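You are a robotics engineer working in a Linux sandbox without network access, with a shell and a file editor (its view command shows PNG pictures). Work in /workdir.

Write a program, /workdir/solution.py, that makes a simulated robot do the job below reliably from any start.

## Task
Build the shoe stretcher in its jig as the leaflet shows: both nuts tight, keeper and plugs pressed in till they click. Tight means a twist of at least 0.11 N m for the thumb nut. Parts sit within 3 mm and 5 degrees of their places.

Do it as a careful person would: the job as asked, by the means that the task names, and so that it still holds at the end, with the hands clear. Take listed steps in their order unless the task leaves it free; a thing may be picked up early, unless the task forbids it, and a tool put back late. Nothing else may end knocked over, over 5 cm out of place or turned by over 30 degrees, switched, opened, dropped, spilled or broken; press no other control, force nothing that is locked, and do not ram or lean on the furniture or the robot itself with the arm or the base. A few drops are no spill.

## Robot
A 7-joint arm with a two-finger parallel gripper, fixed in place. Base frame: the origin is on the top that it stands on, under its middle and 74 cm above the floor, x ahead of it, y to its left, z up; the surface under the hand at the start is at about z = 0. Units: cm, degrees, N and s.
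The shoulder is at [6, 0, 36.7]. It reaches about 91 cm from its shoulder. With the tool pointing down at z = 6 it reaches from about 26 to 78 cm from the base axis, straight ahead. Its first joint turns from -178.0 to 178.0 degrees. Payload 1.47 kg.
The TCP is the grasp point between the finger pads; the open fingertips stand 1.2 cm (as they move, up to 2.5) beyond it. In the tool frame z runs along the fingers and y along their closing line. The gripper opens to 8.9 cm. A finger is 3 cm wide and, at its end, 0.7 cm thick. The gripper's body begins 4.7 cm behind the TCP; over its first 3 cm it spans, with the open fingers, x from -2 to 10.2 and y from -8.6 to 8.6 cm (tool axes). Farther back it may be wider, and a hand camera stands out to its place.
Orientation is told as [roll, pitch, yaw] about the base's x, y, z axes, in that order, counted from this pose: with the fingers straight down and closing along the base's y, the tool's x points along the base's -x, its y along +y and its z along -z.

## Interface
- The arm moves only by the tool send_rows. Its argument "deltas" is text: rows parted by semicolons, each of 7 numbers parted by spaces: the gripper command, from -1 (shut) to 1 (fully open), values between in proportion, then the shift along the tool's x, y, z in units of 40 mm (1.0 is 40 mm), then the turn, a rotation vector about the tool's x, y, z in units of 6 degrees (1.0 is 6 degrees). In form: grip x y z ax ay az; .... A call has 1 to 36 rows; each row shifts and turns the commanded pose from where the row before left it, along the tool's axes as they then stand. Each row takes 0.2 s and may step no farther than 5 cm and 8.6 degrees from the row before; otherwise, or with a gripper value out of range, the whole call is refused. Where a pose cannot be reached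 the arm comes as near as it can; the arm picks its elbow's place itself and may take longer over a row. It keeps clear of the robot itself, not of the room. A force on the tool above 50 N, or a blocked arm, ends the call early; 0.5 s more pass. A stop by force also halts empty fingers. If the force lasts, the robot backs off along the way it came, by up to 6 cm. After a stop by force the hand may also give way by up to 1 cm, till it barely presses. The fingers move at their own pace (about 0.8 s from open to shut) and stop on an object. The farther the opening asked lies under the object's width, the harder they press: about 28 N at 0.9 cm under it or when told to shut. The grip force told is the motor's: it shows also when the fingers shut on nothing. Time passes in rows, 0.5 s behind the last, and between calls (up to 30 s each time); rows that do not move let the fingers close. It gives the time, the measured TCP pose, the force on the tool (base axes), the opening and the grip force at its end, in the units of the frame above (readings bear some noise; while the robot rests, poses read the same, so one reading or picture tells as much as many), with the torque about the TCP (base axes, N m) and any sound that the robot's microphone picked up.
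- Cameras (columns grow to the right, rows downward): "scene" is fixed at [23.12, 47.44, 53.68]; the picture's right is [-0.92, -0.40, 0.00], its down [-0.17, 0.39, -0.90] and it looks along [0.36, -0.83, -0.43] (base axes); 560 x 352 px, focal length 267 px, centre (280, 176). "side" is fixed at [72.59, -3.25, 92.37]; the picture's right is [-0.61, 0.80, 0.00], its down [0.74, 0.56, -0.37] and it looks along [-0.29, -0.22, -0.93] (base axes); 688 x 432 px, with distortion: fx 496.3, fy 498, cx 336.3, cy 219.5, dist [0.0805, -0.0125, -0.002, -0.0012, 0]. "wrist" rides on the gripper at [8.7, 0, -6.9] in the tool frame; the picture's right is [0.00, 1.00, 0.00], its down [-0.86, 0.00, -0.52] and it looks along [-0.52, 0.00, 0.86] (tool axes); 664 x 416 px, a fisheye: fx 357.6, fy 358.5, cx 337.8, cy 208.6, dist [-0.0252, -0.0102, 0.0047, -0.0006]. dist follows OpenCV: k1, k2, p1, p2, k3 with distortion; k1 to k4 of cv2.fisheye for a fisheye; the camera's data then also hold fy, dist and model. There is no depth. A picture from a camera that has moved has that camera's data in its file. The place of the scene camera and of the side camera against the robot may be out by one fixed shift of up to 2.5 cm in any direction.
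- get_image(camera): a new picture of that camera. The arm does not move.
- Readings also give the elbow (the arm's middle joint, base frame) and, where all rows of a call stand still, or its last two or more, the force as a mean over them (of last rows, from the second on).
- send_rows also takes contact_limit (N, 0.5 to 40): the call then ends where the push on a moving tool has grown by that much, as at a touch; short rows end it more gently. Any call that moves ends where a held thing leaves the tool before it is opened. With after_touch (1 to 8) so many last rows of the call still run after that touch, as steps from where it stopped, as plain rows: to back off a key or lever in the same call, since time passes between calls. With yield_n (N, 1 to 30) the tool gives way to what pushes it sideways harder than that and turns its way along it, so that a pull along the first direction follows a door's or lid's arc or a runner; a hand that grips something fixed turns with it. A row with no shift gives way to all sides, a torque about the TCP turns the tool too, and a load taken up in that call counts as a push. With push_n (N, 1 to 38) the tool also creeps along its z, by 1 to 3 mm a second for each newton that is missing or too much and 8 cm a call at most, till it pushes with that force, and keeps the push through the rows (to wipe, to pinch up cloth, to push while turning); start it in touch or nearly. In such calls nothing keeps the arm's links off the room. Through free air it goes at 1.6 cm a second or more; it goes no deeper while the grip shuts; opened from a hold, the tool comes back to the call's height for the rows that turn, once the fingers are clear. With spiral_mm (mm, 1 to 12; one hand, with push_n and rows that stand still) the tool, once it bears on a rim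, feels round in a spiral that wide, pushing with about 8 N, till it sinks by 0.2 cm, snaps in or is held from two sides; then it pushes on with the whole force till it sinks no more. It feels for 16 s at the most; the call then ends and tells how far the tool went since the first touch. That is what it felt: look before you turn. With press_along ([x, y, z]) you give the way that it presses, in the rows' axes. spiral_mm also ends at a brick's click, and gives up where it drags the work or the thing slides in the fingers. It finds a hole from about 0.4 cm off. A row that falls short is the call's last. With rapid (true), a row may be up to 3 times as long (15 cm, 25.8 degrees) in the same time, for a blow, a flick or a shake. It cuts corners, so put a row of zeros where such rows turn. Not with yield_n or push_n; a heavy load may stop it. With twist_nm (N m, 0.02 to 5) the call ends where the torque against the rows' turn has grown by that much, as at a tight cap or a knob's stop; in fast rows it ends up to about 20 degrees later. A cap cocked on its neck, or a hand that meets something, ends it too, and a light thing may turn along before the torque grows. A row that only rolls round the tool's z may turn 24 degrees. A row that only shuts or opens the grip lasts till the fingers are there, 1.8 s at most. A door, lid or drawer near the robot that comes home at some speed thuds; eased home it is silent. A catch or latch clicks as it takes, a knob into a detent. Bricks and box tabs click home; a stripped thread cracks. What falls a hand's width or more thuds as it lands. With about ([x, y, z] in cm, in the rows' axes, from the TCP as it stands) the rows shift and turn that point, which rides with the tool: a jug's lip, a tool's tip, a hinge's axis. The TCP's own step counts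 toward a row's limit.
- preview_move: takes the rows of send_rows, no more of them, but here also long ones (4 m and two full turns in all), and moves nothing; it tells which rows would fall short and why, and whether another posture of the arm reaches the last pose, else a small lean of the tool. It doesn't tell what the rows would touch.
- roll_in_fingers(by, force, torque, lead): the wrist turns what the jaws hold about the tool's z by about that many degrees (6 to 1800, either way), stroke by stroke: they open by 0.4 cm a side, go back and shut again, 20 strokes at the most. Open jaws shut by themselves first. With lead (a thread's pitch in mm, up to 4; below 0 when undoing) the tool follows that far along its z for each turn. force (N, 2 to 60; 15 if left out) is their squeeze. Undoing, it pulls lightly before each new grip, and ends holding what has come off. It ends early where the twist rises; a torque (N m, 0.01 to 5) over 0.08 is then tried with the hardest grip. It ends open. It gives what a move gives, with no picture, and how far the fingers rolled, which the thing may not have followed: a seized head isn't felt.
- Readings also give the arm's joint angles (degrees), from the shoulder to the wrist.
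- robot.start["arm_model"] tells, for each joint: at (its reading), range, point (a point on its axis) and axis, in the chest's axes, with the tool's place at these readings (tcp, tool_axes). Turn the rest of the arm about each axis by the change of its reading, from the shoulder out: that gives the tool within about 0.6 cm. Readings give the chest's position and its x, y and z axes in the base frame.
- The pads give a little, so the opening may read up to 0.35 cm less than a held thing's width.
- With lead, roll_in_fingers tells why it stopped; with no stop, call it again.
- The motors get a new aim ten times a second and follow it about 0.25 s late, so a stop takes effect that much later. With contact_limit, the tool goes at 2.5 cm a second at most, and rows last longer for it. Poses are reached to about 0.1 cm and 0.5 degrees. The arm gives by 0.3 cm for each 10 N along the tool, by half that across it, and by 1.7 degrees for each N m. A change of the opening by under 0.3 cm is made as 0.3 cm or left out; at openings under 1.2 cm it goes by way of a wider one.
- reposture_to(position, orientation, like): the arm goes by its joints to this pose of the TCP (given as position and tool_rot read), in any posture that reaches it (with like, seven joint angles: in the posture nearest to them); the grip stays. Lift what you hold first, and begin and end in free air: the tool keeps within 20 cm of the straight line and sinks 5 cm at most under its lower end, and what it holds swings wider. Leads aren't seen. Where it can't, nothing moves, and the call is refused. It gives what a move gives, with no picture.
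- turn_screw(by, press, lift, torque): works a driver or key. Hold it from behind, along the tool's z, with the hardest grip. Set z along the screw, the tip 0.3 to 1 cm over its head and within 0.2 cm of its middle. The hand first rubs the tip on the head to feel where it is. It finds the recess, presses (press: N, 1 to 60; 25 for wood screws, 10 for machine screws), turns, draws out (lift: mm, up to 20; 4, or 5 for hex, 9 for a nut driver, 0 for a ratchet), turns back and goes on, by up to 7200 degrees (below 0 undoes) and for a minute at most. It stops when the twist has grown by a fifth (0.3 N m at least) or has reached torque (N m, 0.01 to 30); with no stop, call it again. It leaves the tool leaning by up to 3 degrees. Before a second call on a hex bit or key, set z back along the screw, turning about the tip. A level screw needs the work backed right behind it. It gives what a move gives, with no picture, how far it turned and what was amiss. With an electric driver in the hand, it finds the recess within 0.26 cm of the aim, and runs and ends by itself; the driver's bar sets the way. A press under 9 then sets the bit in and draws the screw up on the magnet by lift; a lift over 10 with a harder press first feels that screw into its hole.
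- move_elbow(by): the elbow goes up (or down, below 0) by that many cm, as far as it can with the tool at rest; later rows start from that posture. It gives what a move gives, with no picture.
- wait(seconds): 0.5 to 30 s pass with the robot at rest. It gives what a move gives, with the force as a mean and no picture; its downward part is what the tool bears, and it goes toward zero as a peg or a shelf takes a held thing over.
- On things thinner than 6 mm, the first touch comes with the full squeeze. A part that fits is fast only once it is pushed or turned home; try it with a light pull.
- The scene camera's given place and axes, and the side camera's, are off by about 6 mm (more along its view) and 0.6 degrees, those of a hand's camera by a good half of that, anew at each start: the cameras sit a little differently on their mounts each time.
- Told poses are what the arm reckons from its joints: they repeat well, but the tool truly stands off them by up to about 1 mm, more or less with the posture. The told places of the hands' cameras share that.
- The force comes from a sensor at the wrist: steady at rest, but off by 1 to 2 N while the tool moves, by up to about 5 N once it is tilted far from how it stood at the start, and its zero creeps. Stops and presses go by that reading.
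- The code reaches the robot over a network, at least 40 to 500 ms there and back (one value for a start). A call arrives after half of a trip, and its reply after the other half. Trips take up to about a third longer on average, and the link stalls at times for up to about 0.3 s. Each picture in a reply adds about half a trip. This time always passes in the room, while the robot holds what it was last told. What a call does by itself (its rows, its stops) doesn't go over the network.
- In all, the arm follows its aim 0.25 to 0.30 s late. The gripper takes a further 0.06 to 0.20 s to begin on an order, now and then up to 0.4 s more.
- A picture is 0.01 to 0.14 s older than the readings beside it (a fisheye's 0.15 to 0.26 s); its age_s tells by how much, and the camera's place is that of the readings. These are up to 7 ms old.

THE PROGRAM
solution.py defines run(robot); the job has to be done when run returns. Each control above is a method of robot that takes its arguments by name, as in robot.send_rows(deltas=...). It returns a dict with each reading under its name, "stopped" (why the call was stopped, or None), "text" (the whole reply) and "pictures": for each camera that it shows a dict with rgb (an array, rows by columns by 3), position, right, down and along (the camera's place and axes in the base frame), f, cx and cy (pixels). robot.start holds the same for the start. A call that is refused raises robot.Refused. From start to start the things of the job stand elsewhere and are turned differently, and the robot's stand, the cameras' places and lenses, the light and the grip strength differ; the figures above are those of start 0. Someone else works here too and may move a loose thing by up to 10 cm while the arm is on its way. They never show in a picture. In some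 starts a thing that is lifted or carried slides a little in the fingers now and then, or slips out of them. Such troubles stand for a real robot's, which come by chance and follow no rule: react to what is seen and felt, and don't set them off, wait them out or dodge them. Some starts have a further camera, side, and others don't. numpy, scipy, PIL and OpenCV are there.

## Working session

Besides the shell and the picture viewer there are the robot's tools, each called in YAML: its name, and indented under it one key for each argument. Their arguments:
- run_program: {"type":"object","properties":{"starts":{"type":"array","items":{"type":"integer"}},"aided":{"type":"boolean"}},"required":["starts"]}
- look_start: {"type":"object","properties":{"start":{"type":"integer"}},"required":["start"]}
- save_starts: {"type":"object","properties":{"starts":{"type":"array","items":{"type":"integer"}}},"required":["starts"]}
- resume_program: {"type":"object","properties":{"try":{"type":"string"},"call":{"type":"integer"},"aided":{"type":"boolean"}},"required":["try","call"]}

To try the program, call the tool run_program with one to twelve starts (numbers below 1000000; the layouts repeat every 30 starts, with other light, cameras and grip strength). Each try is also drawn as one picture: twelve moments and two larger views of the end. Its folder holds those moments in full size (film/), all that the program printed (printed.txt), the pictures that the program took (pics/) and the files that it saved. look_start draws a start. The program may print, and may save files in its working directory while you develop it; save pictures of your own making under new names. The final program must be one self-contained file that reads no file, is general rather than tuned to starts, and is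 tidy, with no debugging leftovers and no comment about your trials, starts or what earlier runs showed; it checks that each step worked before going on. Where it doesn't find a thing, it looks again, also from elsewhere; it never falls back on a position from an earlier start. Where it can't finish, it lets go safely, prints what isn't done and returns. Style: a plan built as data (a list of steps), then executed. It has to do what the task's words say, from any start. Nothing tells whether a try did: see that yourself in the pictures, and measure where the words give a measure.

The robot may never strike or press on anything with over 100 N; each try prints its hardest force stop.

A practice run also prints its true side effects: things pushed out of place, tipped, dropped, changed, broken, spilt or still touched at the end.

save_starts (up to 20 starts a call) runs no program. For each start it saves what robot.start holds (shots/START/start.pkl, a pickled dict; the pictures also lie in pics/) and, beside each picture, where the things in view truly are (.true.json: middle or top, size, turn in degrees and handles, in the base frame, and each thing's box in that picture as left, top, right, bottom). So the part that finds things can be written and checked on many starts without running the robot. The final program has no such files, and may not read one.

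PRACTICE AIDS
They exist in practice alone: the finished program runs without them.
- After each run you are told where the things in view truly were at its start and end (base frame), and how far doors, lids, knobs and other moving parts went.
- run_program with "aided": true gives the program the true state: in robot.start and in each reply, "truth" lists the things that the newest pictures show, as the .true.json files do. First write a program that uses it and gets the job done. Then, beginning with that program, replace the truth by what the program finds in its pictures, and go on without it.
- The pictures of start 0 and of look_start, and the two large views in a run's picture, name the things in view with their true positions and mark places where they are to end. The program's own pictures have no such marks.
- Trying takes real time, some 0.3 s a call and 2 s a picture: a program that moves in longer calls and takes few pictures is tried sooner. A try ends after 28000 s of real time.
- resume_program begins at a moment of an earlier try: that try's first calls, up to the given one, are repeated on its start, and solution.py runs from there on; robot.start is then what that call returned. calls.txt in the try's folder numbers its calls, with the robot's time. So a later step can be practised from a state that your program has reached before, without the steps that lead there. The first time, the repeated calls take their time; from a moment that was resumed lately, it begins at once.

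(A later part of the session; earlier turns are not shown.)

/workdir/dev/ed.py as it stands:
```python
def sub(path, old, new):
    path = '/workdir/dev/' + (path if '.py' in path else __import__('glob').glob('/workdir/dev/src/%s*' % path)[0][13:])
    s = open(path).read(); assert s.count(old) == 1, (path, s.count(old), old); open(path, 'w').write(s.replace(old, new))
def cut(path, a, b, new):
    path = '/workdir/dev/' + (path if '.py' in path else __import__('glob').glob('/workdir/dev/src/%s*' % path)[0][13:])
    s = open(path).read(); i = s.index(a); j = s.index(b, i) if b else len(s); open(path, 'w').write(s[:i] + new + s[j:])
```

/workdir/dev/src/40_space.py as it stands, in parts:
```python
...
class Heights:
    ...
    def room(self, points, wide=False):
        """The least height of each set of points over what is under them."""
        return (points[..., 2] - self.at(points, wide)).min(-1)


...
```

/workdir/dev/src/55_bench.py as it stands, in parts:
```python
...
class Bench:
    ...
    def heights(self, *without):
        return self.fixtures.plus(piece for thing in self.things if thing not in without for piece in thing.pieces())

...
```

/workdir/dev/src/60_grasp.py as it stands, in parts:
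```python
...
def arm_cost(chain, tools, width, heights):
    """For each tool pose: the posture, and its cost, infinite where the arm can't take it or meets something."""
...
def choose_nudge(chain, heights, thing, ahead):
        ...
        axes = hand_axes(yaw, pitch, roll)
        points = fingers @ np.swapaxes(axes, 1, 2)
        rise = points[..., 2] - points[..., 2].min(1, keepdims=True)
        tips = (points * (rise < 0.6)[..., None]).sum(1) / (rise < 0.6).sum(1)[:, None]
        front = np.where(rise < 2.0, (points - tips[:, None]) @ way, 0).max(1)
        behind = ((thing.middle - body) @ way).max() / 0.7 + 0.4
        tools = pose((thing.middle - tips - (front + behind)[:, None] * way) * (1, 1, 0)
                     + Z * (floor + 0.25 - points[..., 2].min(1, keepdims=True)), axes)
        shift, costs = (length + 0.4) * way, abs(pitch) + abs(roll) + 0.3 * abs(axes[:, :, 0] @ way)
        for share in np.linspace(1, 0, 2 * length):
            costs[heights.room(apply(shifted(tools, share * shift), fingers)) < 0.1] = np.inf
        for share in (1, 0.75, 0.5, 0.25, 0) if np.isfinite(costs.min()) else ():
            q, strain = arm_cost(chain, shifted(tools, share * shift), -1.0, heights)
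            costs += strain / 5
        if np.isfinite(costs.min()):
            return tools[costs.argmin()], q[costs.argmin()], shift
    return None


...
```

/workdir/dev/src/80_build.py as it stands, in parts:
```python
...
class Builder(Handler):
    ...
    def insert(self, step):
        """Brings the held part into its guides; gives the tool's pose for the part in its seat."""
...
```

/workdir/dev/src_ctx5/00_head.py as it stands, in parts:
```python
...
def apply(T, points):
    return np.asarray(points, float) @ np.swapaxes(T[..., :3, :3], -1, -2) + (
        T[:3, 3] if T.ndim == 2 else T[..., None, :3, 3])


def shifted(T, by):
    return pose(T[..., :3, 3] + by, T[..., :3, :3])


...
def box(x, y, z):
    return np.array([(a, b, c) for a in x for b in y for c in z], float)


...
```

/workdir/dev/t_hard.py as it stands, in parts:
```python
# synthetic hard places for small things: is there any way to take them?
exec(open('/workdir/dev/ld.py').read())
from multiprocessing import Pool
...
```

```bash
cd /workdir/dev; cp -r src src_ctx6; cat > /tmp/e1.py <<'EOF'
import sys; sys.path.insert(0,'/workdir/dev')
from ed import *
sub('60', """        shift, costs = (length + 0.4) * way, abs(pitch) + abs(roll) + 0.3 * abs(axes[:, :, 0] @ way)
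        for share in np.linspace(1, 0, 2 * length):
            costs[heights.room(apply(shifted(tools, share * shift), fingers)) < 0.1] = np.inf
        for share in (1, 0.75, 0.5, 0.25, 0) if np.isfinite(costs.min()) else ():
            q, strain = arm_cost(chain, shifted(tools, share * shift), -1.0, heights)
            costs += strain / 5
        if np.isfinite(costs.min()):
            return tools[costs.argmin()], q[costs.argmin()], shift
    return None
""", """        costs = abs(pitch) + abs(roll) + 0.3 * abs(axes[:, :, 0] @ way)
        offsets = box([0], (0, -0.3, 0.3, -0.6, 0.6), (0, 0.3)) @ np.array([way, np.cross(Z, way), Z])
        tools = shifted(tools, offsets[:, None]).reshape(-1, 4, 4)
        shift, costs = (length + 0.4) * way, (costs + np.linalg.norm(offsets, axis=1)[:, None]).ravel()
        for share in np.linspace(0, 1, 2 * length):
            free = heights.room(apply(shifted(tools, share * shift), fingers)) > 0.1
            tools, costs = tools[free], costs[free]
        for share in (1, 0.75, 0.5, 0.25, 0) if len(tools) else ():
            q, strain = arm_cost(chain, shifted(tools, share * shift), -1.0, heights)
            costs += strain / 5
        if np.isfinite(costs).any():
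            return tools[costs.argmin()], q[costs.argmin()], shift
    return None
""")
EOF
python /tmp/e1.py; export OMP_NUM_THREADS=1; time timeout 560 python t_hard.py 8
```

```text
gap {'direct': 19, 'nudge': 7, 'aside': 20, 'none': 2} cost 5.4 time 0.4 max 1.9 {'nut0': 1, 'nut90': 1}
leaf {'direct': 22, 'nudge': 13, 'aside': 12, 'none': 1} cost 5.5 time 0.5 max 1.3 {'lug51': 1}
end {'aside': 14, 'none': 7, 'direct': 26, 'nudge': 1} cost 3.6 time 0.6 max 3.9 {'lug51': 2, 'lug93': 1, 'per90': 3, 'lug0': 1}
rail {'aside': 22, 'direct': 26} cost 4.6 time 1.1 max 21.6 {}
end plug 51 022_start2 [25.4 32.5  1. ]
end plug 51 022_start2 [27.6 32.8  1. ]
end plug 93 022_start8 [19.5 27.6  0.9]
leaf plug 51 022_start11 [-10.1  23.6   1. ]
end keeper 90 022_start11 [23.3 32.4  0.9]
end plug 0 022_start11 [21.8 32.3  1.4]
gap thumb nut 0 021_start6 [-16.    7.4   0.5]
gap thumb nut 90 021_start6 [-15.6   7.6   0.9]
end keeper 90 021_start6 [21.8 28.8  0.9]
end keeper 90 021_start6 [22.5 25.7  0.9]
real	1m13.025s
user	2m6.941s
sys	0m1.994s
```

```bash
cd /workdir/dev; ./mk
```

```text
(no output)
```

run_program:
  starts: [2,5,8,9,3,6,13,14]
  aided: true

```text
start 2: the program ran to its end; ended at 1332 s after 474 calls; force stops 0; side effects: none; picture: runs/023_start2/film.png
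truly, at the start (base frame, cm): toe half middle [69.2, 28.2, 2.2], turned -39.0 degrees; toe half middle [77.1, 36.4, 2.2], turned -31.0 degrees; heel block middle [29.0, 15.5, 2.3], turned 135.0 degrees; spreader spindle middle [59.5, 7.9, 3.0], turned -135.0 degrees; toe link middle [50.2, -6.4, 1.9], turned -135.0 degrees; brass keeper middle [25.2, -2.1, 0.9], turned -7.0 degrees; thumb nut middle [38.7, -11.3, 1.3], turned -38.0 degrees; bunion plug middle [47.2, -10.1, 1.8], turned 76.0 degrees; bunion plug middle [81.0, 14.6, 1.0], turned -161.0 degrees; thumb nut middle [53.0, -25.8, 0.5], turned -119.0 degrees; bunion plug middle [44.8, 7.7, 2.2], turned -132.0 degrees; bunion plug middle [74.6, 13.1, 1.0], turned -62.0 degrees; parts board middle [56.2, 0.0, 1.3], turned -135.0 degrees; sanding sleeve middle [24.5, -14.4, 2.5], turned -135.0 degrees
truly, at the end (base frame, cm): toe half middle [43.1, 12.3, 3.4], turned -135.0 degrees; toe half middle [46.9, 8.5, 3.4], turned -135.0 degrees; heel block middle [58.8, 24.3, 3.5], turned -134.0 degrees; spreader spindle middle [56.6, 22.1, 4.6], turned -135.0 degrees; toe link middle [41.0, 6.5, 4.2], turned -135.0 degrees; brass keeper middle [58.2, 23.6, 5.8], turned 46.0 degrees; thumb nut middle [42.6, 5.0, 4.9], turned -20.0 degrees; bunion plug middle [48.7, 11.0, 5.6], turned 107.0 degrees; bunion plug middle [45.3, 7.1, 4.2], turned 90.0 degrees; thumb nut middle [39.5, 8.0, 4.9], turned -56.0 degrees; bunion plug middle [45.6, 14.1, 5.6], turned -119.0 degrees; bunion plug middle [41.6, 10.7, 4.2], turned -50.0 degrees; parts board middle [56.2, 0.0, 1.3], turned -135.0 degrees; sanding sleeve middle [24.5, -14.4, 2.5], turned -135.0 degrees; brass spacer middle [32.2, -19.5, 0.7], turned -135.0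 degrees; leaflet middle [72.3, -11.1, 13.3], turned -135.0 degrees
The shoe stretcher is built.

start 5: the program ran to its end; ended at 1322 s after 437 calls; force stops 0; side effects: none; picture: runs/023_start5/film.png
truly, at the start (base frame, cm): toe half middle [25.4, 3.0, 2.2], turned 3.0 degrees; toe half middle [29.4, 14.0, 2.2], turned 16.0 degrees; heel block middle [26.6, -43.8, 2.3], turned 94.0 degrees; spreader spindle middle [34.9, -22.3, 3.0], turned -91.0 degrees; toe link middle [38.2, -39.0, 1.9], turned -91.0 degrees; brass keeper middle [41.5, -54.6, 0.9], turned -148.0 degrees; thumb nut middle [18.2, -40.3, 0.5], turned 16.0 degrees; bunion plug middle [44.9, 3.9, 1.0], turned -109.0 degrees; bunion plug middle [26.9, -21.4, 2.2], turned 0.0 degrees; thumb nut middle [14.7, -23.0, 0.5], turned 60.0 degrees; bunion plug middle [25.7, -31.0, 2.2], turned -4.0 degrees; bunion plug middle [41.2, -42.6, 1.8], turned -41.0 degrees; leaflet middle [57.9, -25.6, 13.3], turned -88.0 degrees; parts board middle [38.0, -30.2, 1.3], turned -91.0 degrees; brass spacer middle [36.5, -56.0, 0.7], turned -90.0 degrees; sanding sleeve middle [27.5, -57.8, 2.5], turned -90.0 degrees
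truly, at the end (base frame, cm): toe half middle [21.8, -25.7, 3.4], turned -90.0 degrees; toe half middle [27.1, -25.7, 3.4], turned -90.0 degrees; heel block middle [24.4, -6.2, 3.5], turned -89.0 degrees; spreader spindle middle [24.4, -9.2, 4.6], turned -90.0 degrees; toe link middle [24.4, -31.3, 4.2], turned -88.0 degrees; brass keeper middle [24.4, -7.1, 5.8], turned -89.0 degrees; thumb nut middle [26.6, -31.2, 4.9], turned 26.0 degrees; bunion plug middle [26.6, -22.6, 5.6], turned -155.0 degrees; bunion plug middle [22.3, -22.6, 5.5], turned -3.0 degrees; thumb nut middle [22.3, -31.2, 4.9], turned -4.0 degrees; bunion plug middle [27.0, -27.8, 4.1], turned -8.0 degrees; bunion plug middle [21.9, -27.8, 4.1], turned -59.0 degrees; parts board middle [38.0, -30.2, 1.3], turned -91.0 degrees; sanding sleeve middle [27.5, -57.8, 2.5], turned -90.0 degrees; leaflet middle [57.9, -25.6, 13.3], turned -88.0 degrees; brass spacer middle [36.5, -56.0, 0.7], turned -90.0 degrees
The shoe stretcher is built.

start 8: the program ran to its end; ended at 1696 s after 553 calls; force stops 0; side effects: none; picture: runs/023_start8/film.png
truly, at the start (base frame, cm): toe half middle [29.7, 1.8, 2.2], turned 1.0 degrees; toe half middle [32.1, 18.7, 2.2], turned -63.0 degrees; heel block middle [7.6, -49.1, 2.3], turned 164.0 degrees; spreader spindle middle [11.1, -26.6, 2.0], turned -4.0 degrees; toe link middle [35.0, -34.0, 1.9], turned -90.0 degrees; brass keeper middle [37.1, -28.8, 1.7], turned 119.0 degrees; thumb nut middle [30.1, -50.8, 0.5], turned 15.0 degrees; bunion plug middle [27.1, -26.9, 1.0], turned 88.0 degrees; bunion plug middle [42.7, -19.2, 0.8], turned -166.0 degrees; thumb nut middle [18.2, -40.4, 0.5], turned -49.0 degrees; bunion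 plug middle [32.9, -1.0, 1.0], turned 69.0 degrees; bunion plug middle [26.9, -32.9, 0.9], turned 87.0 degrees; leaflet middle [54.1, -16.1, 13.3], turned -93.0 degrees; parts board middle [34.8, -25.2, 1.3], turned -90.0 degrees
truly, at the end (base frame, cm): toe half middle [16.8, -25.7, 3.4], turned -90.0 degrees; toe half middle [22.1, -25.7, 3.4], turned -90.0 degrees; heel block middle [19.5, -6.1, 3.5], turned -89.0 degrees; spreader spindle middle [19.5, -9.2, 4.6], turned -90.0 degrees; toe link middle [19.4, -31.3, 4.2], turned -89.0 degrees; brass keeper middle [19.5, -7.0, 5.8], turned -89.0 degrees; thumb nut middle [21.7, -31.2, 4.9], turned 5.0 degrees; bunion plug middle [22.0, -27.8, 4.1], turned 8.0 degrees; bunion plug middle [17.3, -22.6, 5.5], turned -54.0 degrees; thumb nut middle [17.2, -31.2, 4.9], turned -57.0 degrees; bunion plug middle [21.6, -22.6, 5.6], turned 11.0 degrees; bunion plug middle [16.9, -27.8, 4.1], turned -127.0 degrees; parts board middle [34.8, -25.2, 1.3], turned -90.0 degrees; sanding sleeve middle [22.5, -57.8, 2.5], turned -90.0 degrees; brass spacer middle [31.5, -56.0, 0.7], turned -90.0 degrees; leaflet middle [54.1, -16.1, 13.3], turned -93.0 degrees
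The shoe stretcher is built.

start 9: the program ran to its end; ended at 1320 s after 489 calls; force stops 0; side effects: none; picture: runs/023_start9/film.png
truly, at the start (base frame, cm): toe half middle [1.3, 29.5, 2.2], turned 80.0 degrees; toe half middle [-9.7, 30.2, 2.2], turned 91.0 degrees; heel block middle [57.2, 17.1, 2.3], turned -81.0 degrees; spreader spindle middle [28.6, 21.9, 2.6], turned 117.0 degrees; toe link middle [39.0, 40.0, 1.9], turned 0.0 degrees; brass keeper middle [50.2, 50.8, 0.9], turned -147.0 degrees; thumb nut middle [33.7, 43.1, 1.3], turned -163.0 degrees; bunion plug middle [44.7, 34.3, 1.8], turned -11.0 degrees; bunion plug middle [8.7, 31.9, 1.0], turned 162.0 degrees; thumb nut middle [24.7, 36.3, 1.3], turned -66.0 degrees; bunion plug middle [54.3, 32.3, 1.0], turned -151.0 degrees; bunion plug middle [50.1, 46.1, 1.8], turned -95.0 degrees; leaflet middle [24.9, 59.5, 13.3], turned -2.0 degrees; parts board middle [30.3, 39.7, 1.3], turned 0.0 degrees
truly, at the end (base frame, cm): toe half middle [30.7, 21.7, 3.4], turned 0.0 degrees; toe half middle [30.7, 27.1, 3.4], turned 0.0 degrees; heel block middle [11.2, 24.5, 3.5], turned 0.0 degrees; spreader spindle middle [14.2, 24.5, 4.6], turned 0.0 degrees; toe link middle [36.3, 24.4, 4.2], turned 1.0 degrees; brass keeper middle [12.1, 24.6, 5.8], turned 0.0 degrees; thumb nut middle [36.3, 26.6, 4.9], turned 166.0 degrees; bunion plug middle [27.6, 22.2, 5.6], turned -11.0 degrees; bunion plug middle [32.9, 27.0, 4.1], turned 68.0 degrees; thumb nut middle [36.2, 22.2, 4.9], turned -109.0 degrees; bunion plug middle [27.7, 26.6, 5.6], turned -137.0 degrees; bunion plug middle [32.8, 21.8, 4.2], turned -106.0 degrees; parts board middle [30.3, 39.7, 1.3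], turned 0.0 degrees; sanding sleeve middle [62.8, 27.5, 2.5], turned 0.0 degrees; brass spacer middle [61.0, 36.5, 0.7], turned 0.0 degrees; leaflet middle [24.9, 59.5, 13.3], turned -2.0 degrees
The shoe stretcher is built.

start 3: the program ran to its end; ended at 3429 s after 1183 calls; force stops 0; side effects: none; picture: runs/023_start3/film.png
truly, at the start (base frame, cm): toe half middle [69.7, -37.2, 2.2], turned -88.0 degrees; toe half middle [80.0, -24.2, 2.2], turned -81.0 degrees; heel block middle [28.1, -11.9, 2.3], turned -111.0 degrees; spreader spindle middle [40.9, -32.3, 2.4], turned 90.0 degrees; toe link middle [30.6, -40.9, 1.9], turned -180.0 degrees; brass keeper middle [26.2, -21.4, 0.9], turned -176.0 degrees; thumb nut middle [35.2, -46.1, 1.3], turned -103.0 degrees; bunion plug middle [52.6, -33.1, 1.0], turned -84.0 degrees; bunion plug middle [64.9, -35.8, 1.0], turned 174.0 degrees; thumb nut middle [26.0, -39.2, 1.3], turned -62.0 degrees; bunion plug middle [43.4, -46.6, 2.1], turned -9.0 degrees; bunion plug middle [12.2, -43.0, 1.0], turned 33.0 degrees; leaflet middle [45.3, -58.9, 13.3], turned 180.0 degrees; parts board middle [39.4, -40.6, 1.3], turned -180.0 degrees; brass spacer middle [9.0, -36.5, 0.7], turned 180.0 degrees; sanding sleeve middle [7.2, -27.5, 2.5], turned -180.0 degrees
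truly, at the end (base frame, cm): toe half middle [39.2, -21.8, 3.4], turned 180.0 degrees; toe half middle [39.2, -27.2, 3.4], turned 180.0 degrees; heel block middle [58.8, -24.5, 3.5], turned -180.0 degrees; spreader spindle middle [55.7, -24.4, 4.6], turned -180.0 degrees; toe link middle [33.6, -24.5, 4.2], turned -179.0 degrees; brass keeper middle [57.9, -24.5, 5.8], turned -180.0 degrees; thumb nut middle [33.6, -26.6, 4.9], turned -99.0 degrees; bunion plug middle [42.2, -22.3, 5.5], turned -80.0 degrees; bunion plug middle [37.0, -27.1, 4.2], turned 114.0 degrees; thumb nut middle [33.6, -22.3, 4.9], turned -54.0 degrees; bunion plug middle [43.4, -48.3, 1.1], turned 10.0 degrees; bunion plug middle [42.3, -26.7, 5.6], turned 71.0 degrees; leaflet middle [45.3, -58.9, 13.3], turned 180.0 degrees; parts board middle [39.4, -40.6, 1.3], turned -180.0 degrees
Stopped: no plug to be found. Not done: right front plug.

start 6: the program ran to its end; ended at 2247 s after 819 calls; force stops 0; side effects: none; picture: runs/023_start6/film.png
truly, at the start (base frame, cm): toe half middle [73.1, 29.7, 2.2], turned -46.0 degrees; toe half middle [68.9, 46.9, 2.2], turned -30.0 degrees; heel block middle [34.4, 5.0, 2.3], turned -29.0 degrees; spreader spindle middle [58.3, 15.5, 3.0], turned -135.0 degrees; toe link middle [49.0, 1.2, 1.9], turned -135.0 degrees; brass keeper middle [32.8, -3.3, 0.9], turned -31.0 degrees; thumb nut middle [30.6, 17.7, 0.5], turned -102.0 degrees; bunion plug middle [71.5, 17.4, 2.1], turned -135.0 degrees; bunion plug middle [53.1, -3.1, 1.8], turned -97.0 degrees; thumb nut middle [37.0, -16.5, 0.5], turned -12.0 degrees; bunion plug middle [63.9, 16.0, 1.8], turned -71.0 degrees; bunion plug middle [41.0, -14.4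, 1.0], turned -123.0 degrees; brass spacer middle [32.2, -12.4, 0.7], turned -135.0 degrees; knurled nut middle [32.9, -20.9, 0.7], turned -135.0 degrees; sanding sleeve middle [24.5, -7.3, 2.5], turned -135.0 degrees; knurled nut middle [26.5, -16.6, 0.7], turned -135.0 degrees
truly, at the end (base frame, cm): toe half middle [43.3, 19.4, 3.4], turned -135.0 degrees; toe half middle [47.0, 15.6, 3.4], turned -135.0 degrees; heel block middle [58.9, 31.3, 3.5], turned -134.0 degrees; spreader spindle middle [56.8, 29.2, 4.6], turned -135.0 degrees; toe link middle [41.2, 13.5, 4.2], turned -135.0 degrees; brass keeper middle [58.3, 30.7, 5.8], turned -135.0 degrees; thumb nut middle [39.7, 15.1, 4.9], turned -150.0 degrees; bunion plug middle [45.4, 14.1, 4.2], turned -124.0 degrees; bunion plug middle [41.8, 17.8, 4.2], turned -126.0 degrees; thumb nut middle [42.7, 12.0, 4.9], turned 12.0 degrees; bunion plug middle [48.8, 18.1, 5.5], turned 156.0 degrees; bunion plug middle [45.8, 21.2, 5.5], turned 179.0 degrees; parts board middle [55.0, 7.6, 1.3], turned -135.0 degrees; sanding sleeve middle [24.5, -7.3, 2.5], turned -135.0 degrees; leaflet middle [74.9, -0.2, 13.3], turned -136.0 degrees; brass spacer middle [32.2, -12.4, 0.7], turned -135.0 degrees
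The shoe stretcher is built.

start 13: the program ran to its end; ended at 1408 s after 492 calls; force stops 0; side effects: none; picture: runs/023_start13/film.png
truly, at the start (base frame, cm): toe half middle [12.2, 33.2, 2.2], turned 81.0 degrees; toe half middle [1.3, 34.8, 2.2], turned 112.0 degrees; heel block middle [56.8, 5.6, 2.3], turned 116.0 degrees; spreader spindle middle [32.1, 35.7, 3.0], turned 0.0 degrees; toe link middle [48.8, 39.3, 1.9], turned 0.0 degrees; brass keeper middle [54.3, 27.5, 0.9], turned 45.0 degrees; thumb nut middle [53.0, 57.2, 0.5], turned -80.0 degrees; bunion plug middle [17.9, 32.4, 1.0], turned 175.0 degrees; bunion plug middle [45.2, 40.3, 1.8], turned -96.0 degrees; thumb nut middle [56.4, 52.5, 0.5], turned -46.0 degrees; bunion plug middle [42.3, 22.9, 2.2], turned -119.0 degrees; bunion plug middle [38.1, 28.3, 2.2], turned 126.0 degrees; parts board middle [40.1, 39.0, 1.3], turned 0.0 degrees; leaflet middle [28.5, 59.1, 13.3], turned 1.0 degrees
truly, at the end (base frame, cm): toe half middle [40.7, 21.8, 3.4], turned -1.0 degrees; toe half middle [40.7, 27.2, 3.4], turned 0.0 degrees; heel block middle [21.2, 24.4, 3.5], turned 1.0 degrees; spreader spindle middle [24.2, 24.5, 4.6], turned 0.0 degrees; toe link middle [46.3, 24.4, 4.2], turned 0.0 degrees; brass keeper middle [22.1, 24.5, 5.8], turned 1.0 degrees; thumb nut middle [46.2, 22.2, 4.9], turned -93.0 degrees; bunion plug middle [37.6, 22.3, 5.6], turned 145.0 degrees; bunion plug middle [37.7, 26.7, 5.5], turned -63.0 degrees; thumb nut middle [46.3, 26.6, 4.9], turned -87.0 degrees; bunion plug middle [42.8, 21.9, 4.2], turned -127.0 degrees; bunion plug middle [42.8, 27.1, 4.2], turned 127.0 degrees; parts board middle [40.0, 39.0, 1.3],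 turned 0.0 degrees; sanding sleeve middle [72.8, 27.5, 2.5], turned 0.0 degrees; brass spacer middle [71.0, 36.5, 0.7], turned 0.0 degrees; leaflet middle [28.5, 59.1, 13.3], turned 1.0 degrees
The shoe stretcher is built.

start 14: the program ran to its end; ended at 604 s after 251 calls; force stops 0; side effects: none; picture: runs/023_start14/film.png
truly, at the start (base frame, cm): toe half middle [22.4, 65.2, 2.2], turned 0.0 degrees; toe half middle [23.2, 71.3, 2.2], turned 5.0 degrees; heel block middle [16.9, 18.2, 2.3], turned 20.0 degrees; spreader spindle middle [26.2, 46.0, 2.7], turned -10.0 degrees; toe link middle [40.0, 31.0, 1.9], turned -90.0 degrees; brass keeper middle [27.0, 21.1, 0.9], turned -73.0 degrees; thumb nut middle [23.4, 25.8, 0.5], turned 120.0 degrees; bunion plug middle [45.1, 69.3, 1.0], turned -47.0 degrees; bunion plug middle [44.5, 53.1, 2.1], turned -90.0 degrees; thumb nut middle [42.3, 38.9, 1.3], turned 176.0 degrees; bunion plug middle [46.0, 16.8, 1.0], turned -3.0 degrees; bunion plug middle [38.0, 59.4, 1.8], turned -47.0 degrees; brass spacer middle [29.4, 17.1, 0.7], turned -64.0 degrees; parts board middle [39.7, 39.7, 1.3], turned -90.0 degrees
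truly, at the end (base frame, cm): toe half middle [21.8, 39.2, 3.4], turned -90.0 degrees; toe half middle [27.2, 39.3, 3.4], turned -89.0 degrees; heel block middle [16.7, 18.0, 2.3], turned 20.0 degrees; spreader spindle middle [3.4, 45.4, 1.5], turned 0.0 degrees; toe link middle [40.0, 31.0, 1.9], turned -90.0 degrees; brass keeper middle [27.0, 21.1, 0.9], turned -73.0 degrees; thumb nut middle [23.4, 25.8, 0.5], turned 120.0 degrees; bunion plug middle [45.1, 69.3, 1.0], turned -47.0 degrees; bunion plug middle [44.5, 53.1, 2.1], turned -90.0 degrees; thumb nut middle [42.3, 38.9, 1.3], turned 176.0 degrees; bunion plug middle [46.0, 16.8, 1.0], turned -3.0 degrees; bunion plug middle [38.0, 59.4, 1.8], turned -47.0 degrees; brass spacer middle [29.4, 17.1, 0.7], turned -64.0 degrees; sanding sleeve middle [27.5, 7.2, 2.5], turned -90.0 degrees; parts board middle [39.8, 39.7, 1.3], turned -90.0 degrees; rubber drum middle [25.5, -1.5, 2.5], turned -90.0 degrees
Stopped: no free way for the hand. Not done: heel block, spindle, keeper, toe link, left nut, right nut, left instep plug, right instep plug, left front plug, right front plug.
```

```bash
cd /workdir/dev; ./sm 023_start3 023_start14 | cut -c1-420
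```

```text
== 023_start3
Ltoe#17: ASIDE(spindle t2) T0.07 ASIDE(half t0) T0.04 l0/0 T0.05 | chk [0.02, -0.0, -0.02] a0.86
Rtoe#81: l15/15 T0.02 | chk [0.0, -0.05, -0.06] a0.90
heel block#104: l10/10 T-0.06 | chk [-0.07, 0.0, -0.14] a0.99
spindle#131: l0/0 T0.02 | chk [0.0, -0.05, -0.15] a0.64
keeper#157: ASIDE(keeper t90) T0.19 l0/0 T0.10 16N* | chk [-0.09, 0.04, -0.25] a0.98
toe link#210: l0/0 T0.35 | chk [-0.06, 0.04, -0.0] a0.65
Lnut#235: l0/0 T0.40 r720 r720 r720 r17! r1! | chk [-0.02, -0.02, -0.16] a0.79
Rnut#279: l0/0 T1.03>0.47 r720 r720 r720 r21! r1! | chk [-0.02, 0.02, -0.16] a0.86
LinstepP#324: l0/0 T0.81>0.59 @[0.01, -0.03] 9N* | chk [0.09, 0.09, -0.13] a0.93
RinstepP#360: l10/10 T0.69>0.55 @[0.05, 0.02] 7N* | chk [0.02, -0.01, -0.19] a0.89
LfrontP#395: gone(plug) ASIDE(plug t171) T0.36 l63/30 T0.72>0.60 @[0.0, -0.01] 30N noclick 0.15 PRESS T- 0N noclick -0.18 !!the left front plug is not home | chk [-0.26, 0.13, 0.5] a0.03
LfrontP#474: ASIDE(plug t93) T0.12 l5/5 T0.87>0.60 @[0.08, -0.04] 19N noclick -0.15 PRESS T0.33 12N* | chk [-0.01, -0.1, -0.17] a0.85
RfrontP#543: gone(plug) gone(plug) gone(plug) gone(plug) gone(plug) gone(plug) !!no plug to be found 
RfrontP#628: gone(plug) gone(plug) gone(plug) gone(plug) gone(plug) !!no plug to be found 
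RfrontP#698: gone(plug) gone(plug) gone(plug) gone(plug) gone(plug) gone(plug) gone(plug) gone(plug) gone(plug) gone(plug) gone(plug) gone(plug) gone(plug) !!no plug to be found 
RfrontP#833: gone(plug) gone(plug) gone(plug) gone(plug) gone(plug) gone(plug) gone(plug) gone(plug) gone(plug) !!no plug to be found 
RfrontP#945: gone(plug) gone(plug) gone(plug) gone(plug) !!no plug to be found 
RfrontP#1011: gone(plug) gone(plug) gone(plug) gone(plug) gone(plug) gone(plug) gone(plug) !!no plug to be found 
RfrontP#1106: gone(plug) gone(plug) gone(plug) gone(plug) !!no plug to be found 
end calls 1183 views 360 clock 3429 cpu 282
== 023_start14
Ltoe#14: ASIDE(spindle t13) T0.03 l25/25 T0.35 SP[0.04, -0.03, -0.18] | chk [-0.06, 0.23, 0.04] a0.86
Rtoe#58: ASIDE(half t0) T0.07 l10/10 T0.34 SP[-0.05, 0.21, -0.12] | chk [0.03, 0.07, 0.05] a0.81
heel block#98: l25/25 !!no free way for the hand T4.36 
heel block#121: l25/25 !!no free way for the hand T4.33 
heel block#142: NUDGE l25/25 !!no free way for the hand T4.34 
heel block#165: l20/20 !!no free way for the hand T4.39 
heel block#186: l20/20 !!no free way for the hand T4.50 
heel block#207: NUDGE l25/25 !!no free way for the hand T4.39 
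heel block#228: l20/20 !!no free way for the hand T4.48 
end calls 251 views 59 clock 604 cpu 37
```

```bash
cd /workdir/dev; ./sm 023_start2 023_start5 023_start8 023_start9 023_start6 023_start13 | grep '==\|!!\|NUDGE\|gone\|noclick\|HAND\|FORCE\|short\|end' | cut -c1-300
```

```text
== 023_start2
keeper#153: l15/15 T0.32 1N noclick -0.06 PRESS T0.32 16N* | chk [-0.06, 0.04, -0.08] a0.93
LfrontP#385: l20/20 T0.88>0.60 @[0.11, 0.0] 30N noclick 0.07 PRESS T0.68 17N* | chk [-0.01, 0.0, -0.05] a0.93
end calls 474 views 88 clock 1332 cpu 60
== 023_start5
Ltoe#16: ASIDE(plug t0) T0.03 ASIDE(plug t0) T-0.01 l10/10 HAND[-0.03, 0.42, 0.01] t0 T0.24 SP[0.06, 0.28, 0.02] | chk [0.03, -0.01, 0.16] a0.82
RinstepP#321: l10/10 T0.83>0.63 @[0.09, -0.09] 23N noclick -0.09 PRESS T0.29 13N* | chk [0.02, -0.0, 0.0] a0.93
end calls 437 views 84 clock 1322 cpu 105
== 023_start8
Rtoe#69: ASIDE(plug t180) T-0.05 l15/15 HAND[-0.03, 0.18, 0.05] t0 T0.32 SP[-0.04, 0.03, -0.14] | chk [-0.04, 0.01, 0.08] a0.78
spindle#145: l20/20 HAND[0.01, -0.46, 1.72] t13 T2.74 SP[0.11, 0.25, 0.26] HAND[0.01, -0.33, 0.22] t9 T1.39 SP[-0.07, 0.13, -0.07] | chk [-0.08, -0.0, -0.15] a0.75
keeper#179: l30/30 T0.27 1N noclick -0.11 PRESS T0.16 18N* | chk [0.03, -0.0, 0.0] a0.80
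LinstepP#324: l68/25 T0.71>0.54 @[0.01, -0.03] 31N noclick 0.10 PRESS T0.51 9N* | chk [-0.03, 0.01, 0.02] a0.90
RinstepP#369: ASIDE(plug t51) T0.03 l35/15 T0.85>0.48 @[0.13, -0.12] 13N noclick -0.14 PRESS T0.20 9N* | chk [0.01, -0.04, -0.05] a0.88
LfrontP#430: ASIDE(plug t93) T0.20 l36/15 T0.79>0.59 @[0.05, -0.01] 13N noclick -0.03 PRESS T0.55 15N* | chk [-0.02, 0.09, -0.11] a0.90
RfrontP#495: ASIDE(plug t95) T0.04 l40/10 T0.69>0.57 @[0.0, -0.05] 11N noclick -0.20 PRESS T0.20 10N* | chk [0.0, -0.01, -0.05] a0.88
end calls 553 views 96 clock 1696 cpu 96
== 023_start9
Ltoe#15: ASIDE(spindle t22) T0.22 ASIDE(half t0) !!no free way for the hand T5.46 
Ltoe#48: !!no toe half to be found 
Ltoe#49: !!no toe half to be found 
Ltoe#50: !!no toe half to be found 
Ltoe#51: !!no toe half to be found 
Ltoe#52: !!no toe half to be found 
keeper#190: l15/15 HAND[0.04, 0.01, -0.19] t2 T0.77>0.76 T0.07 @[0.01, 0.09] 0N noclick -0.31 PRESS T0.18 21N* | chk [-0.05, -0.07, -0.17] a0.92
RinstepP#382: l10/10 HAND[0.14, 0.19, -0.01] t0 T0.84>0.59 @[0.05, 0.06] 14N* | chk [-0.08, -0.05, -0.06] a0.92
LfrontP#416: l0/0 HAND[0.2, -0.04, 0.05] t0 T0.77>0.62 @[0.09, 0.09] 11N* | chk [-0.07, 0.09, -0.15] a0.95
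end calls 489 views 90 clock 1320 cpu 115
== 023_start6
heel block#87: l0/0 HAND[0.13, 0.26, -0.14] t2 T0.19 | chk [-0.05, -0.15, -0.19] a1.00
keeper#139: ASIDE(keeper t180) T0.46 ASIDE(keeper t90) T0.07 l0/0 HAND[0.24, 0.25, -0.01] t0 T0.89>0.48 @[-0.03, 0.11] 11N* | chk [-0.19, -0.05, -0.23] a0.97
Lnut#240: l0/0 !!a part slipped out of the fingers 
LinstepP#355: ASIDE(plug t180) T0.30 gone(plug) l0/0 T0.83>0.62 @[-0.01, -0.16] 32N noclick 0.45 PRESS T0.65 42N noclick 0.71 !!the left instep plug is not home | chk [-0.12, -0.18, 0.34] a0.97
LinstepP#442: PRESS T0.62 43N noclick 0.71 !!the left instep plug is not home | chk [-0.12, -0.14, 0.28] a0.97
LinstepP#470: l58/35 !!a part slipped out of the fingers 
LinstepP#489: ASIDE(plug t180) !!a part slipped out of the fingers 
LinstepP#510: ASIDE(plug t180) T- ASIDE(plug t171) T0.40 l59/35 T0.71>0.59 @[0.1, 0.06] 30N noclick 0.18 PRESS T0.63 20N* | chk [0.03, -0.03, -0.22] a0.97
RinstepP#601: l0/0 !!a part slipped out of the fingers 
RinstepP#627: ASIDE(plug t171) T0.06 l68/25 !!a part slipped out of the fingers 
RinstepP#666: l68/25 HAND[0.02, 0.05, -0.19] t1 T0.74>0.52 @[0.03, -0.02] 28N noclick 0.08 PRESS T0.69 11N* | chk [-0.02, 0.03, -0.18] a0.97
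RfrontP#754: l26/25 HAND[-0.08, 0.0, -0.18] t2 T0.73>0.71 T0.71>0.69 T0.72>0.70 T0.50 @[0.13, 0.06] 29N noclick 0.12 PRESS T0.39 8N* | chk [0.01, -0.02, -0.09] a0.88
end calls 819 views 147 clock 2247 cpu 87
== 023_start13
keeper#153: l10/10 T0.20 1N noclick -0.18 PRESS T0.24 21N* | chk [0.05, -0.07, -0.16] a0.90
Rnut#250: ASIDE(nut t0) NUDGE !!no way to take the thumb nut 
LinstepP#344: l35/15 T0.71>0.61 @[0.0, 0.01] 16N noclick -0.01 PRESS T0.64 12N* | chk [-0.02, -0.0, -0.11] a0.93
LfrontP#422: l0/0 HAND[0.25, 0.02, -0.04] t0 T0.70>0.62 @[0.02, -0.04] 9N* | chk [-0.1, -0.02, -0.13] a0.93
RfrontP#454: l0/0 HAND[0.21, 0.07, -0.05] t0 T0.76>0.59 @[0.01, 0.01] 14N* | chk [-0.14, -0.01, -0.0] a0.88
end calls 492 views 93 clock 1408 cpu 80
```

```bash
cd /workdir/dev; ./lg 023_start14 '> do *heel' 45 260; cat ld.py | head -80
```

```text
> do  heel block [call 98, t 255]
  > inspect  <heel block [27.66 -7.62 -0.04] y110.1 t0.1 s6.03> [call 98, t 255]
  < inspect True <heel block [27.66 -7.6  -0.01] y110.1 t0.0 s5.78> TRUE heel block d[-0.1  -0.06 -0.03] dyaw 0.0 tilt 0
  < choose_grasp <grasp c2.91 w5.4 open 6.8/6.8 lean 25/25 q[ 50.  17.   0. 157.  24.  31.   6.]>
  > take  <heel block [27.66 -7.6  -0.01] y110.1 t0.0 s5.78>  [call 102, t 265]
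    #104 reposture_to  p[27.3, 31.55, 16.44] q[  50    7    0  137   16   47 -142] F[0.1, -0.3, 0.2] M[0.04, 0.01, 0.0] w8.87  
    fit heel block (v26) moved [ 0.01 -0.02 -0.01] [-0.01 -0.   -0.04] agreed 1.00 -> [27.68 -7.6  -0.01] y110.0 t0.0 T heel block d[-0.1  -0.07 -0.04] dyaw -0.0 tilt 0
    #110 send_rows {'contact_limit': 6} p[18.47, 18.72, 4.6] q[ 51  16  -1 156  24  31   5] F[-0.2, -0.1, 0.5] M[0.02, -0.05, 0.01] w6.77  
  > insert  heel block [call 112, t 288]
    TROUBLE no free way for the hand
  TROUBLE no free way for the hand
> recover  [call 112, t 288]
  > set_down    6.80 [call 113, t 289]
    TROUBLE no free way for the hand
  #114 send_rows {'contact_limit': 4} p[18.43, 18.72, 4.61] q[ 50  16   0 156  24  31   5] F[0.2, -0.4, 0.6] M[0.04, 0.01, -0.01] w5.40 stopped in row 25: TOUCH 
  touch True [-0.03  0.02  4.61]
  notice_big + <heel block [27.7  -7.6  -0.01] y109.7 t0.1 s6.26>  TRUE heel block d[ 0.01 -0.1  -0.03] dyaw -0.3 tilt 0
  notice_small - <thumb nut [19.57 -1.38  0.49] y-150.4 t90.0 s0.81>
  notice_small - <keeper [24.68  2.57  1.53] y16.4 t179.7 s0.92>
  notice_small + <keeper [24.77  2.6   1.64] y16.4 t179.8 s0.94>  TRUE brass keeper d[ 0.01 -0.06 -0.07] dyaw -0.6 tilt 180
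  notice_small + <thumb nut [19.81 -1.42  0.48] y78.3 t90.0 s0.70>  TRUE thumb nut d[-0.01 -0.11 -0.02] dyaw -131.7 tilt 0
> do  heel block [call 121, t 305]
  > inspect  <heel block [27.7  -7.6  -0.01] y109.7 t0.1 s6.26> [call 121, t 305]
  < inspect True <heel block [27.7  -7.6  -0.01] y110.6 t0.0 s5.64> TRUE heel block d[ 0.   -0.09 -0.03] dyaw 0.6 tilt 0
  < choose_grasp <grasp c2.91 w5.4 open 6.8/6.8 lean 25/25 q[ 50.  17.   0. 157.  24.  31.   6.]>
  > take  <heel block [27.7  -7.6  -0.01] y110.6 t0.0 s5.64>  [call 125, t 317]
    fit heel block (v31) moved [ 0.01 -0.03 -0.01] [-0.02 -0.   -0.06] agreed 0.99 -> [27.73 -7.59 -0.01] y110.5 t0.0 T heel block d[ 0.02 -0.12 -0.04] dyaw 0.5 tilt 0
    #131 send_rows {'contact_limit': 6} p[18.45, 18.72, 4.58] q[ 52  16  -2 156  25  31   5] F[0.0, 0.0, 0.1] M[0.01, -0.01, 0.0] w6.77  
  > insert  heel block [call 133, t 337]
    TROUBLE no free way for the hand
  TROUBLE no free way for the hand
> recover  [call 133, t 337]
  > set_down    6.80 [call 134, t 338]
    TROUBLE no free way for the hand
  #135 send_rows {'contact_limit': 4} p[18.39, 18.75, 4.58] q[ 55  16  -4 156  26  31   4] F[0.3, -0.2, 0.5] M[0.03, 0.02, -0.01] w5.40 stopped in row 25: TOUCH 
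  touch True [-0.07  0.07  4.58]
  notice_big + <heel block [27.74 -7.67 -0.05] y110.3 t0.2 s5.97>  TRUE heel block d[-0.07 -0.12 -0.07] dyaw 0.3 tilt 0
  notice_small - <keeper [24.77  2.6   1.64] y16.4 t179.8 s0.94>
  notice_small - <thumb nut [19.81 -1.42  0.48] y78.3 t90.0 s0.70>
  notice_small + <keeper [24.75  2.6   1.61] y16.3 t179.8 s0.78>  TRUE brass keeper d[ 0.01 -0.05 -0.11] dyaw -0.7 tilt 180
  notice_small + <thumb nut [19.89 -0.66  0.4 ] y123.2 t90.1 s0.74>  TRUE thumb nut d[-0.06 -0.17 -0.11] dyaw -86.8 tilt 0
> do  heel block [call 142, t 354]
  > inspect  <heel block [27.74 -7.67 -0.05] y110.3 t0.2 s5.97> [call 142, t 354]
  < inspect True <heel block [27.66 -7.64 -0.01] y109.6 t0.0 s5.57> TRUE heel block d[-0.04 -0.05 -0.03] dyaw -0.4 tilt 0
  > nudge  <heel block [27.66 -7.64 -0.01] y109.6 t0.0 s5.57> [call 146, t 366]
import pickle, glob, sys, time, os
for f in sorted(glob.glob('/workdir/dev/src/*.py')): exec(compile(open(f).read(), f, 'exec'))
np.set_printoptions(precision=3, suppress=True, linewidth=200)
def load(run):
    d = pickle.load(open(f'/workdir/runs/{run}/data.pkl', 'rb')); m = Lens(); vs = []
    for r in d['views']:
        v = View(r['pic'], r['hand'], r['opening'], m); v.tag = r['tag']; v.raw = r; vs.append(v)
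    return vs, d
def show(ims, cols, sc=1.0, name='o'):
    ims = [np.ascontiguousarray(np.clip(i, 0, 255).astype(np.uint8)) for i in ims]
    ims = [np.dstack([i] * 3) if i.ndim == 2 else i for i in ims]
    if sc != 1: ims = [cv2.resize(i, None, fx=sc, fy=sc, interpolation=cv2.INTER_CUBIC if sc > 1 else cv2.INTER_AREA) for i in ims]
    while len(ims) % cols: ims.append(ims[0] * 0)
    cv2.imwrite(f'/workdir/dev/{name}.png', np.vstack([np.hstack(ims[i:i + cols]) for i in range(0, len(ims), cols)])[:, :, ::-1])
def crop(v, P, half=40, sc=4):
    u = v.project(np.array(P, float)); g = np.stack(np.meshgrid(*[(np.arange(2 * half * sc) + .5) / sc - half] * 2), -1) + u
    return cv2.remap(v.rgb, np.float32(g), None, cv2.INTER_CUBIC), lambda px: (px - u + half) * sc - .5
def truths(d):
    T = {}
    for r in d['views']:
        for t in r['truth'] or []: T[(t['name'], tuple(t['centre']))] = t
    return list(T.values())
def cal(run, tags=None):
    vs, d = load(run); d['J'] = calibrate([v for v in vs if v.tag in tags] if tags else vs, d['jig'], vs[0].lens); return vs, d
def dots(im, px, col=(255, 0, 0), r=1):
    for p in np.atleast_2d(px): cv2.circle(im, tuple(int(round(c * 16)) for c in p), r * 16, col, -1, cv2.LINE_AA, 4)
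def tpose(t): return flat(*t['centre'][:2], t['foot_top_z'][0], rad(t['yaw']))
def ortho(v, T, xr, yr, sc=50, plane='z', at=0.0):
    a = np.arange(xr[0], xr[1], 1 / sc); b = np.arange(yr[1], yr[0], -1 / sc); A, B = np.meshgrid(a, b); C = A * 0 + at
    P = np.stack(dict(z=[A, B, C], y=[A, C, B], x=[C, A, B])[plane], -1)
    im = cv2.remap(v.rgb, np.float32(v.project(P @ T[:3, :3].T + T[:3, 3])), None, cv2.INTER_CUBIC)
    im = np.ascontiguousarray(np.clip(im * 1.15, 0, 255).astype(np.uint8))
    for x in range(math.ceil(xr[0]), math.ceil(xr[1])):
        for y in range(math.ceil(yr[0]), math.ceil(yr[1])):
            cv2.drawMarker(im, (int((x - xr[0]) * sc), int((yr[1] - y) * sc)), (0, 255, 255) if x and y else (255, 0, 255), cv2.MARKER_CROSS, 5)
    return im
def fullcrop(v, pts, size=(640, 400), pad=12):
    u = v.project(pts); c = (u.min(0) + u.max(0)) / 2; sc = min(np.array(size) / (u.max(0) - u.min(0) + 2 * pad))
    g = (np.stack(np.meshgrid(np.arange(size[0]), np.arange(size[1])), -1) - np.array(size) / 2) / sc + c
    im = np.ascontiguousarray(np.clip(cv2.remap(v.rgb, np.float32(g), None, cv2.INTER_CUBIC) * 1.15, 0, 255).astype(np.uint8))
    return im, lambda px: (px - c) * sc + np.array(size) / 2
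def aimed(v, T):
    return min(T, key=lambda t: np.linalg.norm(v.project(np.array(t['centre'])) - v.centre) + 1e4 * (t['name'] not in v.tag))
RUNS = sorted(r.split('/')[-2] for r in glob.glob('/workdir/runs/00[789]_*/data.pkl') if '008_start8' not in r)
def floor_of(J,B):
    f=Heights(); f.add(apply(J,prism(JIG_OUTLINE,0,JIG_TOP)))
    for p in POCKETS: f.add(apply(J,prism(p,0,0)),POCKET_FLOOR,True)
    for p,_ in BOARD.pieces: f.add(apply(B,p))
    for h in BOARD.holes: f.add(apply(B,h+ring(.45,0,8)),1.0,True)
    return f
def err(T,t,c=(0,0,0)): return np.r_[apply(T,c)[:2]-t['centre'][:2],apply(T,c)[2]-t['centre'][2],np.degrees(wrap(yaw_of(T)-rad(t['yaw']))),np.degrees(tilt_of(T))-t['tilt']].round(2)
def scene(r):
    vs,d=cal(r); J=d['J']; T=truths(d); sv=[v for v in vs if v.tag in('survey','over','jig')]
    B=find_fixture(BOARD,J,sv,np.arange(2,12,.7),np.arange(12.5,18,.5)); L=find_fixture(LEAFLET,J,sv,np.arange(-10,6,1.),np.arange(21,29,.5))
    f=floor_of(J,B); S,q=find_spindle(sv,lambda p:np.hypot(*apply(inv(J),p)[:,:2].T)<32)
    return vs,d,J,T,sv,B,L,f,S
def draw(im, to, v, sh, P, col=(255,0,255)):
    for p,c in sh.pieces:
        cv2.polylines(im,[np.int32(16*cv2.convexHull(np.float32(to(v.project(apply(P,p))))))],True,col,1,cv2.LINE_AA,4)
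    return im
def tile(v,sh,P,half=1.9,size=120,layer=None,c=None):
    c=apply(P,sh.centre) if c is None else c; h=max(half,sh.size*1.15)*v.scale(c); u=v.project(c); sc=size/2/h
    g=np.float32((np.stack(np.meshgrid(*[np.arange(size)]*2),-1)-size/2)/sc+u); to=lambda px:(px-u)*sc+size/2
    im=np.ascontiguousarray(np.clip(cv2.remap(v.rgb,g,None,cv2.INTER_CUBIC)*1.3,0,255).astype(np.uint8))
    m=np.dstack([cv2.remap(np.float32(v.layer(layer or sh.colour or 'wood')),g,None,cv2.INTER_LINEAR)*200]*3).astype(np.uint8)
    return [im,draw(np.ascontiguousarray(m),to,v,sh,P)]
SHAPES={s.name:s for s in (HEEL,SPINDLE,LINK,KEEPER,NUT,PLUG,SPACER,KNURLED_NUT,SLEEVE,BOARD,LEAFLET)}
def shape_of(n,right): return TOES[-1 if right else 1] if n=='toe half' else SHAPES[n]
def reload(run):
    run=glob.glob(f'/workdir/runs/*{run}')[0] if not os.path.exists(f'/workdir/runs/{run}') else f'/workdir/runs/{run}'
    d=pickle.load(open(run+'/data.pkl','rb')); m=Lens(d['mount'],d['gains']); vs=[]
    if 'jig' in d: m.pockets=[apply(d['jig'],prism(p,POCKET_FLOOR,JIG_TOP)) for p in POCKETS]
    class Lazy:
        def __len__(s): return len(d['views'])
        def __getitem__(s,k):
            if isinstance(k,slice): return [s[i] for i in range(*k.indices(len(s)))]
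            r=d['views'][k]; p=dict(r['pic']); p['rgb']=cv2.imdecode(p['rgb'],1); v=View(p,r['hand'],r['opening'],m); v.raw=r; return v
    return Lazy(),d
def rebench(d,e):
    b=Bench(e['jig'],e['board'],e['leaflet']); me=None
```

```bash
cd /workdir/dev; ./lg 023_start9 '> do' 70 260 | tail -48; cat t_way.py
```

```text
      TROUBLE no free way for the hand
    TROUBLE no free way for the hand
  TROUBLE no free way for the hand
> recover  [call 44, t 104]
  > set_down    1.82 [call 45, t 105]
    TROUBLE no free way for the hand
  #46 send_rows {'contact_limit': 4} p[-9.03, 35.61, 5.71] q[100  29  -3 155 -36 -30  -3] F[0.3, 0.5, 1.2] M[-0.02, 0.07, 0.04] w0.44 stopped in row 24: TOUCH 
  touch True [ 0.1  -0.04  5.71]
> do  left toe half [call 48, t 113]
  TROUBLE no toe half to be found
> recover  [call 48, t 113]
> do  left toe half [call 49, t 131]
  TROUBLE no toe half to be found
> recover  [call 49, t 131]
> do  left toe half [call 50, t 145]
  TROUBLE no toe half to be found
> recover  [call 50, t 145]
> do  left toe half [call 51, t 156]
  TROUBLE no toe half to be found
> recover  [call 51, t 156]
> do  left toe half [call 52, t 165]
  TROUBLE no toe half to be found
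> recover  [call 52, t 165]
> do  left toe half [call 53, t 173]
  #55 reposture_to  p[-9.04, 35.59, 26.77] q[  81   -1   17  130 -151  -34  119] F[-0.2, 0.6, -0.2] M[-0.07, -0.01, 0.03] w1.19  
  notice_small + <toe link [-14.05 -24.91  -0.09] y0.2 t0.1 s0.44>  TRUE toe half d[  8.81 -29.93  -2.09] dyaw -79.5 tilt 0
  notice_big + <toe half [-33.72   5.7    0.02] y90.5 t0.4 s6.05>  TRUE toe half d[-0.12 -0.14 -0.03] dyaw -0.2 tilt 0
  > inspect  <toe half [-33.72   5.7    0.02] y90.5 t0.4 s6.05> [call 62, t 201]
  < inspect True <toe half [-33.57   5.86   0.01] y90.1 t0.0 s5.21> TRUE toe half d[ 0.02  0.03 -0.04] dyaw -0.6 tilt 0
  < choose_grasp None
  < choose_grasp None
  > put_aside  <toe half [-33.57   5.86   0.01] y90.1 t0.0 s5.21>  [call 66, t 207]
    < choose_grasp <grasp c4.86 w0.4 open 1.8/1.8 lean 25/25 q[ 98.  29.   0. 157. -31. -30.  -7.]>
    < choose_grasp <grasp c1.29 w3.6 open 5.0/5.0 lean 0/0 q[  4.  27.   0. 143.   0.   9.  34.]>
    > take  <toe half [-33.57   5.86   0.01] y90.1 t0.0 s5.21>  [call 66, t 207]
      fit toe half (v17) moved [-0.09  0.09 -0.01] [-0.03 -0.03  0.24] agreed 0.85 -> [-33.67   5.95   0.  ] y90.4 t0.0 T toe half d[-0.08  0.12 -0.05] dyaw -0.3 tilt 0
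      #72 send_rows {'contact_limit': 6} p[-8.99, 35.66, 5.71] q[103  29  -6 155 -37 -30   0] F[1.0, 0.4, 2.4] M[-0.14, 0.02, 0.07] w1.84  
    > set_down    1.82 [call 74, t 224]
      #77 send_rows {'contact_limit': 4} p[47.42, 0.42, 5.69] q[  4  31 -15 151 -35 -30  12] F[0.2, 0.8, 0.0] M[-0.11, -0.01, -0.04] w0.44 stopped in row 9: TOUCH 
      touch True [0.12 0.01 0.22]
  > inspect  <toe half [ 19.07 -20.95  -0.02] y-30.2 t0.2 s5.21> [call 79, t 239]
    #84 reposture_to  p[43.12, 3.92, 11.87] q[  1   6   4 154  -3  13   9] F[0.0, 0.8, 0.2] M[-0.13, -0.01, -0.01] w8.87  
  < inspect True <toe half [ 18.82 -20.89   0.  ] y-29.8 t0.0 s5.90> TRUE toe half d[-0.04 -0.03 -0.05] dyaw 0.5 tilt 0
  < choose_grasp <grasp c1.30 w3.6 open 5.0/5.0 lean 0/0 q[  4.  27.   0. 144.   0.   9.  34.]>
  > take  <toe half [ 18.82 -20.89   0.  ] y-29.8 t0.0 s5.90>  [call 86, t 252]
    fit toe half (v20) moved [ 0.12 -0.04 -0.02] [0.01 0.02 0.2 ] agreed 0.72 -> [ 18.94 -20.93  -0.01] y-29.6 t0.0 T toe half d[ 0.08 -0.07 -0.06] dyaw 0.7 tilt 0
    #91 send_rows {'contact_limit': 6} p[44.81, 2.73, 3.04] q[  4  27   0 143   0   9  33] F[0.5, 0.8, 0.4] M[-0.12, 0.06, 0.01] w5.00  
  > insert  left toe half [call 93, t 263]
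# t_way.py RUN,view ... : the surroundings of an inspected thing
exec(open('/workdir/dev/ld.py').read())
def case(a):
    run,k=a.split(','); k=int(k); vs,d=reload(run); e=[e for e in d['events'] if e['name']=='inspect' and e['view']==k][0]
    b,me=rebench(d,e); views=vs[k:k+2]; s=Scout.__new__(Scout); s.bench=b; s.pictures=lambda *a:views; s.dismissed=[]; s.inspect(me)
    return b,me,views,Chain(d['arm']),d
if __name__=='__main__':
  ims=[]
  for a in sys.argv[1:]:
    b,me,views,chain,d=case(a); J=b.jig; c=apply(inv(J),me.middle)
    print(a,me.shape.name,c,'r',np.linalg.norm((me.middle-chain.shoulder)[:2]),'board',apply(inv(J),b.board[:3,3]),'leaflet',apply(inv(J),b.leaflet[:3,3]),np.degrees(yaw_of(inv(J)@b.leaflet)),[(t.shape.name,apply(inv(J),t.middle).round(1)) for t in b.things if t is not me and t.distance(me.middle)<4])
    g=np.stack(np.meshgrid(np.linspace(-8,8,300),np.linspace(8,-8,300),[0.]),-1)[:,:,0]+c
    h=b.heights().at(apply(J,g)); ims.append(cv2.applyColorMap(np.uint8(np.clip(np.sqrt(h/10),0,1)*255),cv2.COLORMAP_JET)[:,:,::-1])
    for v in views: ims.append(draw(*fullcrop(v,me.middle+box((-4,4),(-4,4),(-1,1)),(300,300),2),v,me.shape,me.pose))
  show(ims,6,0.85)
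```

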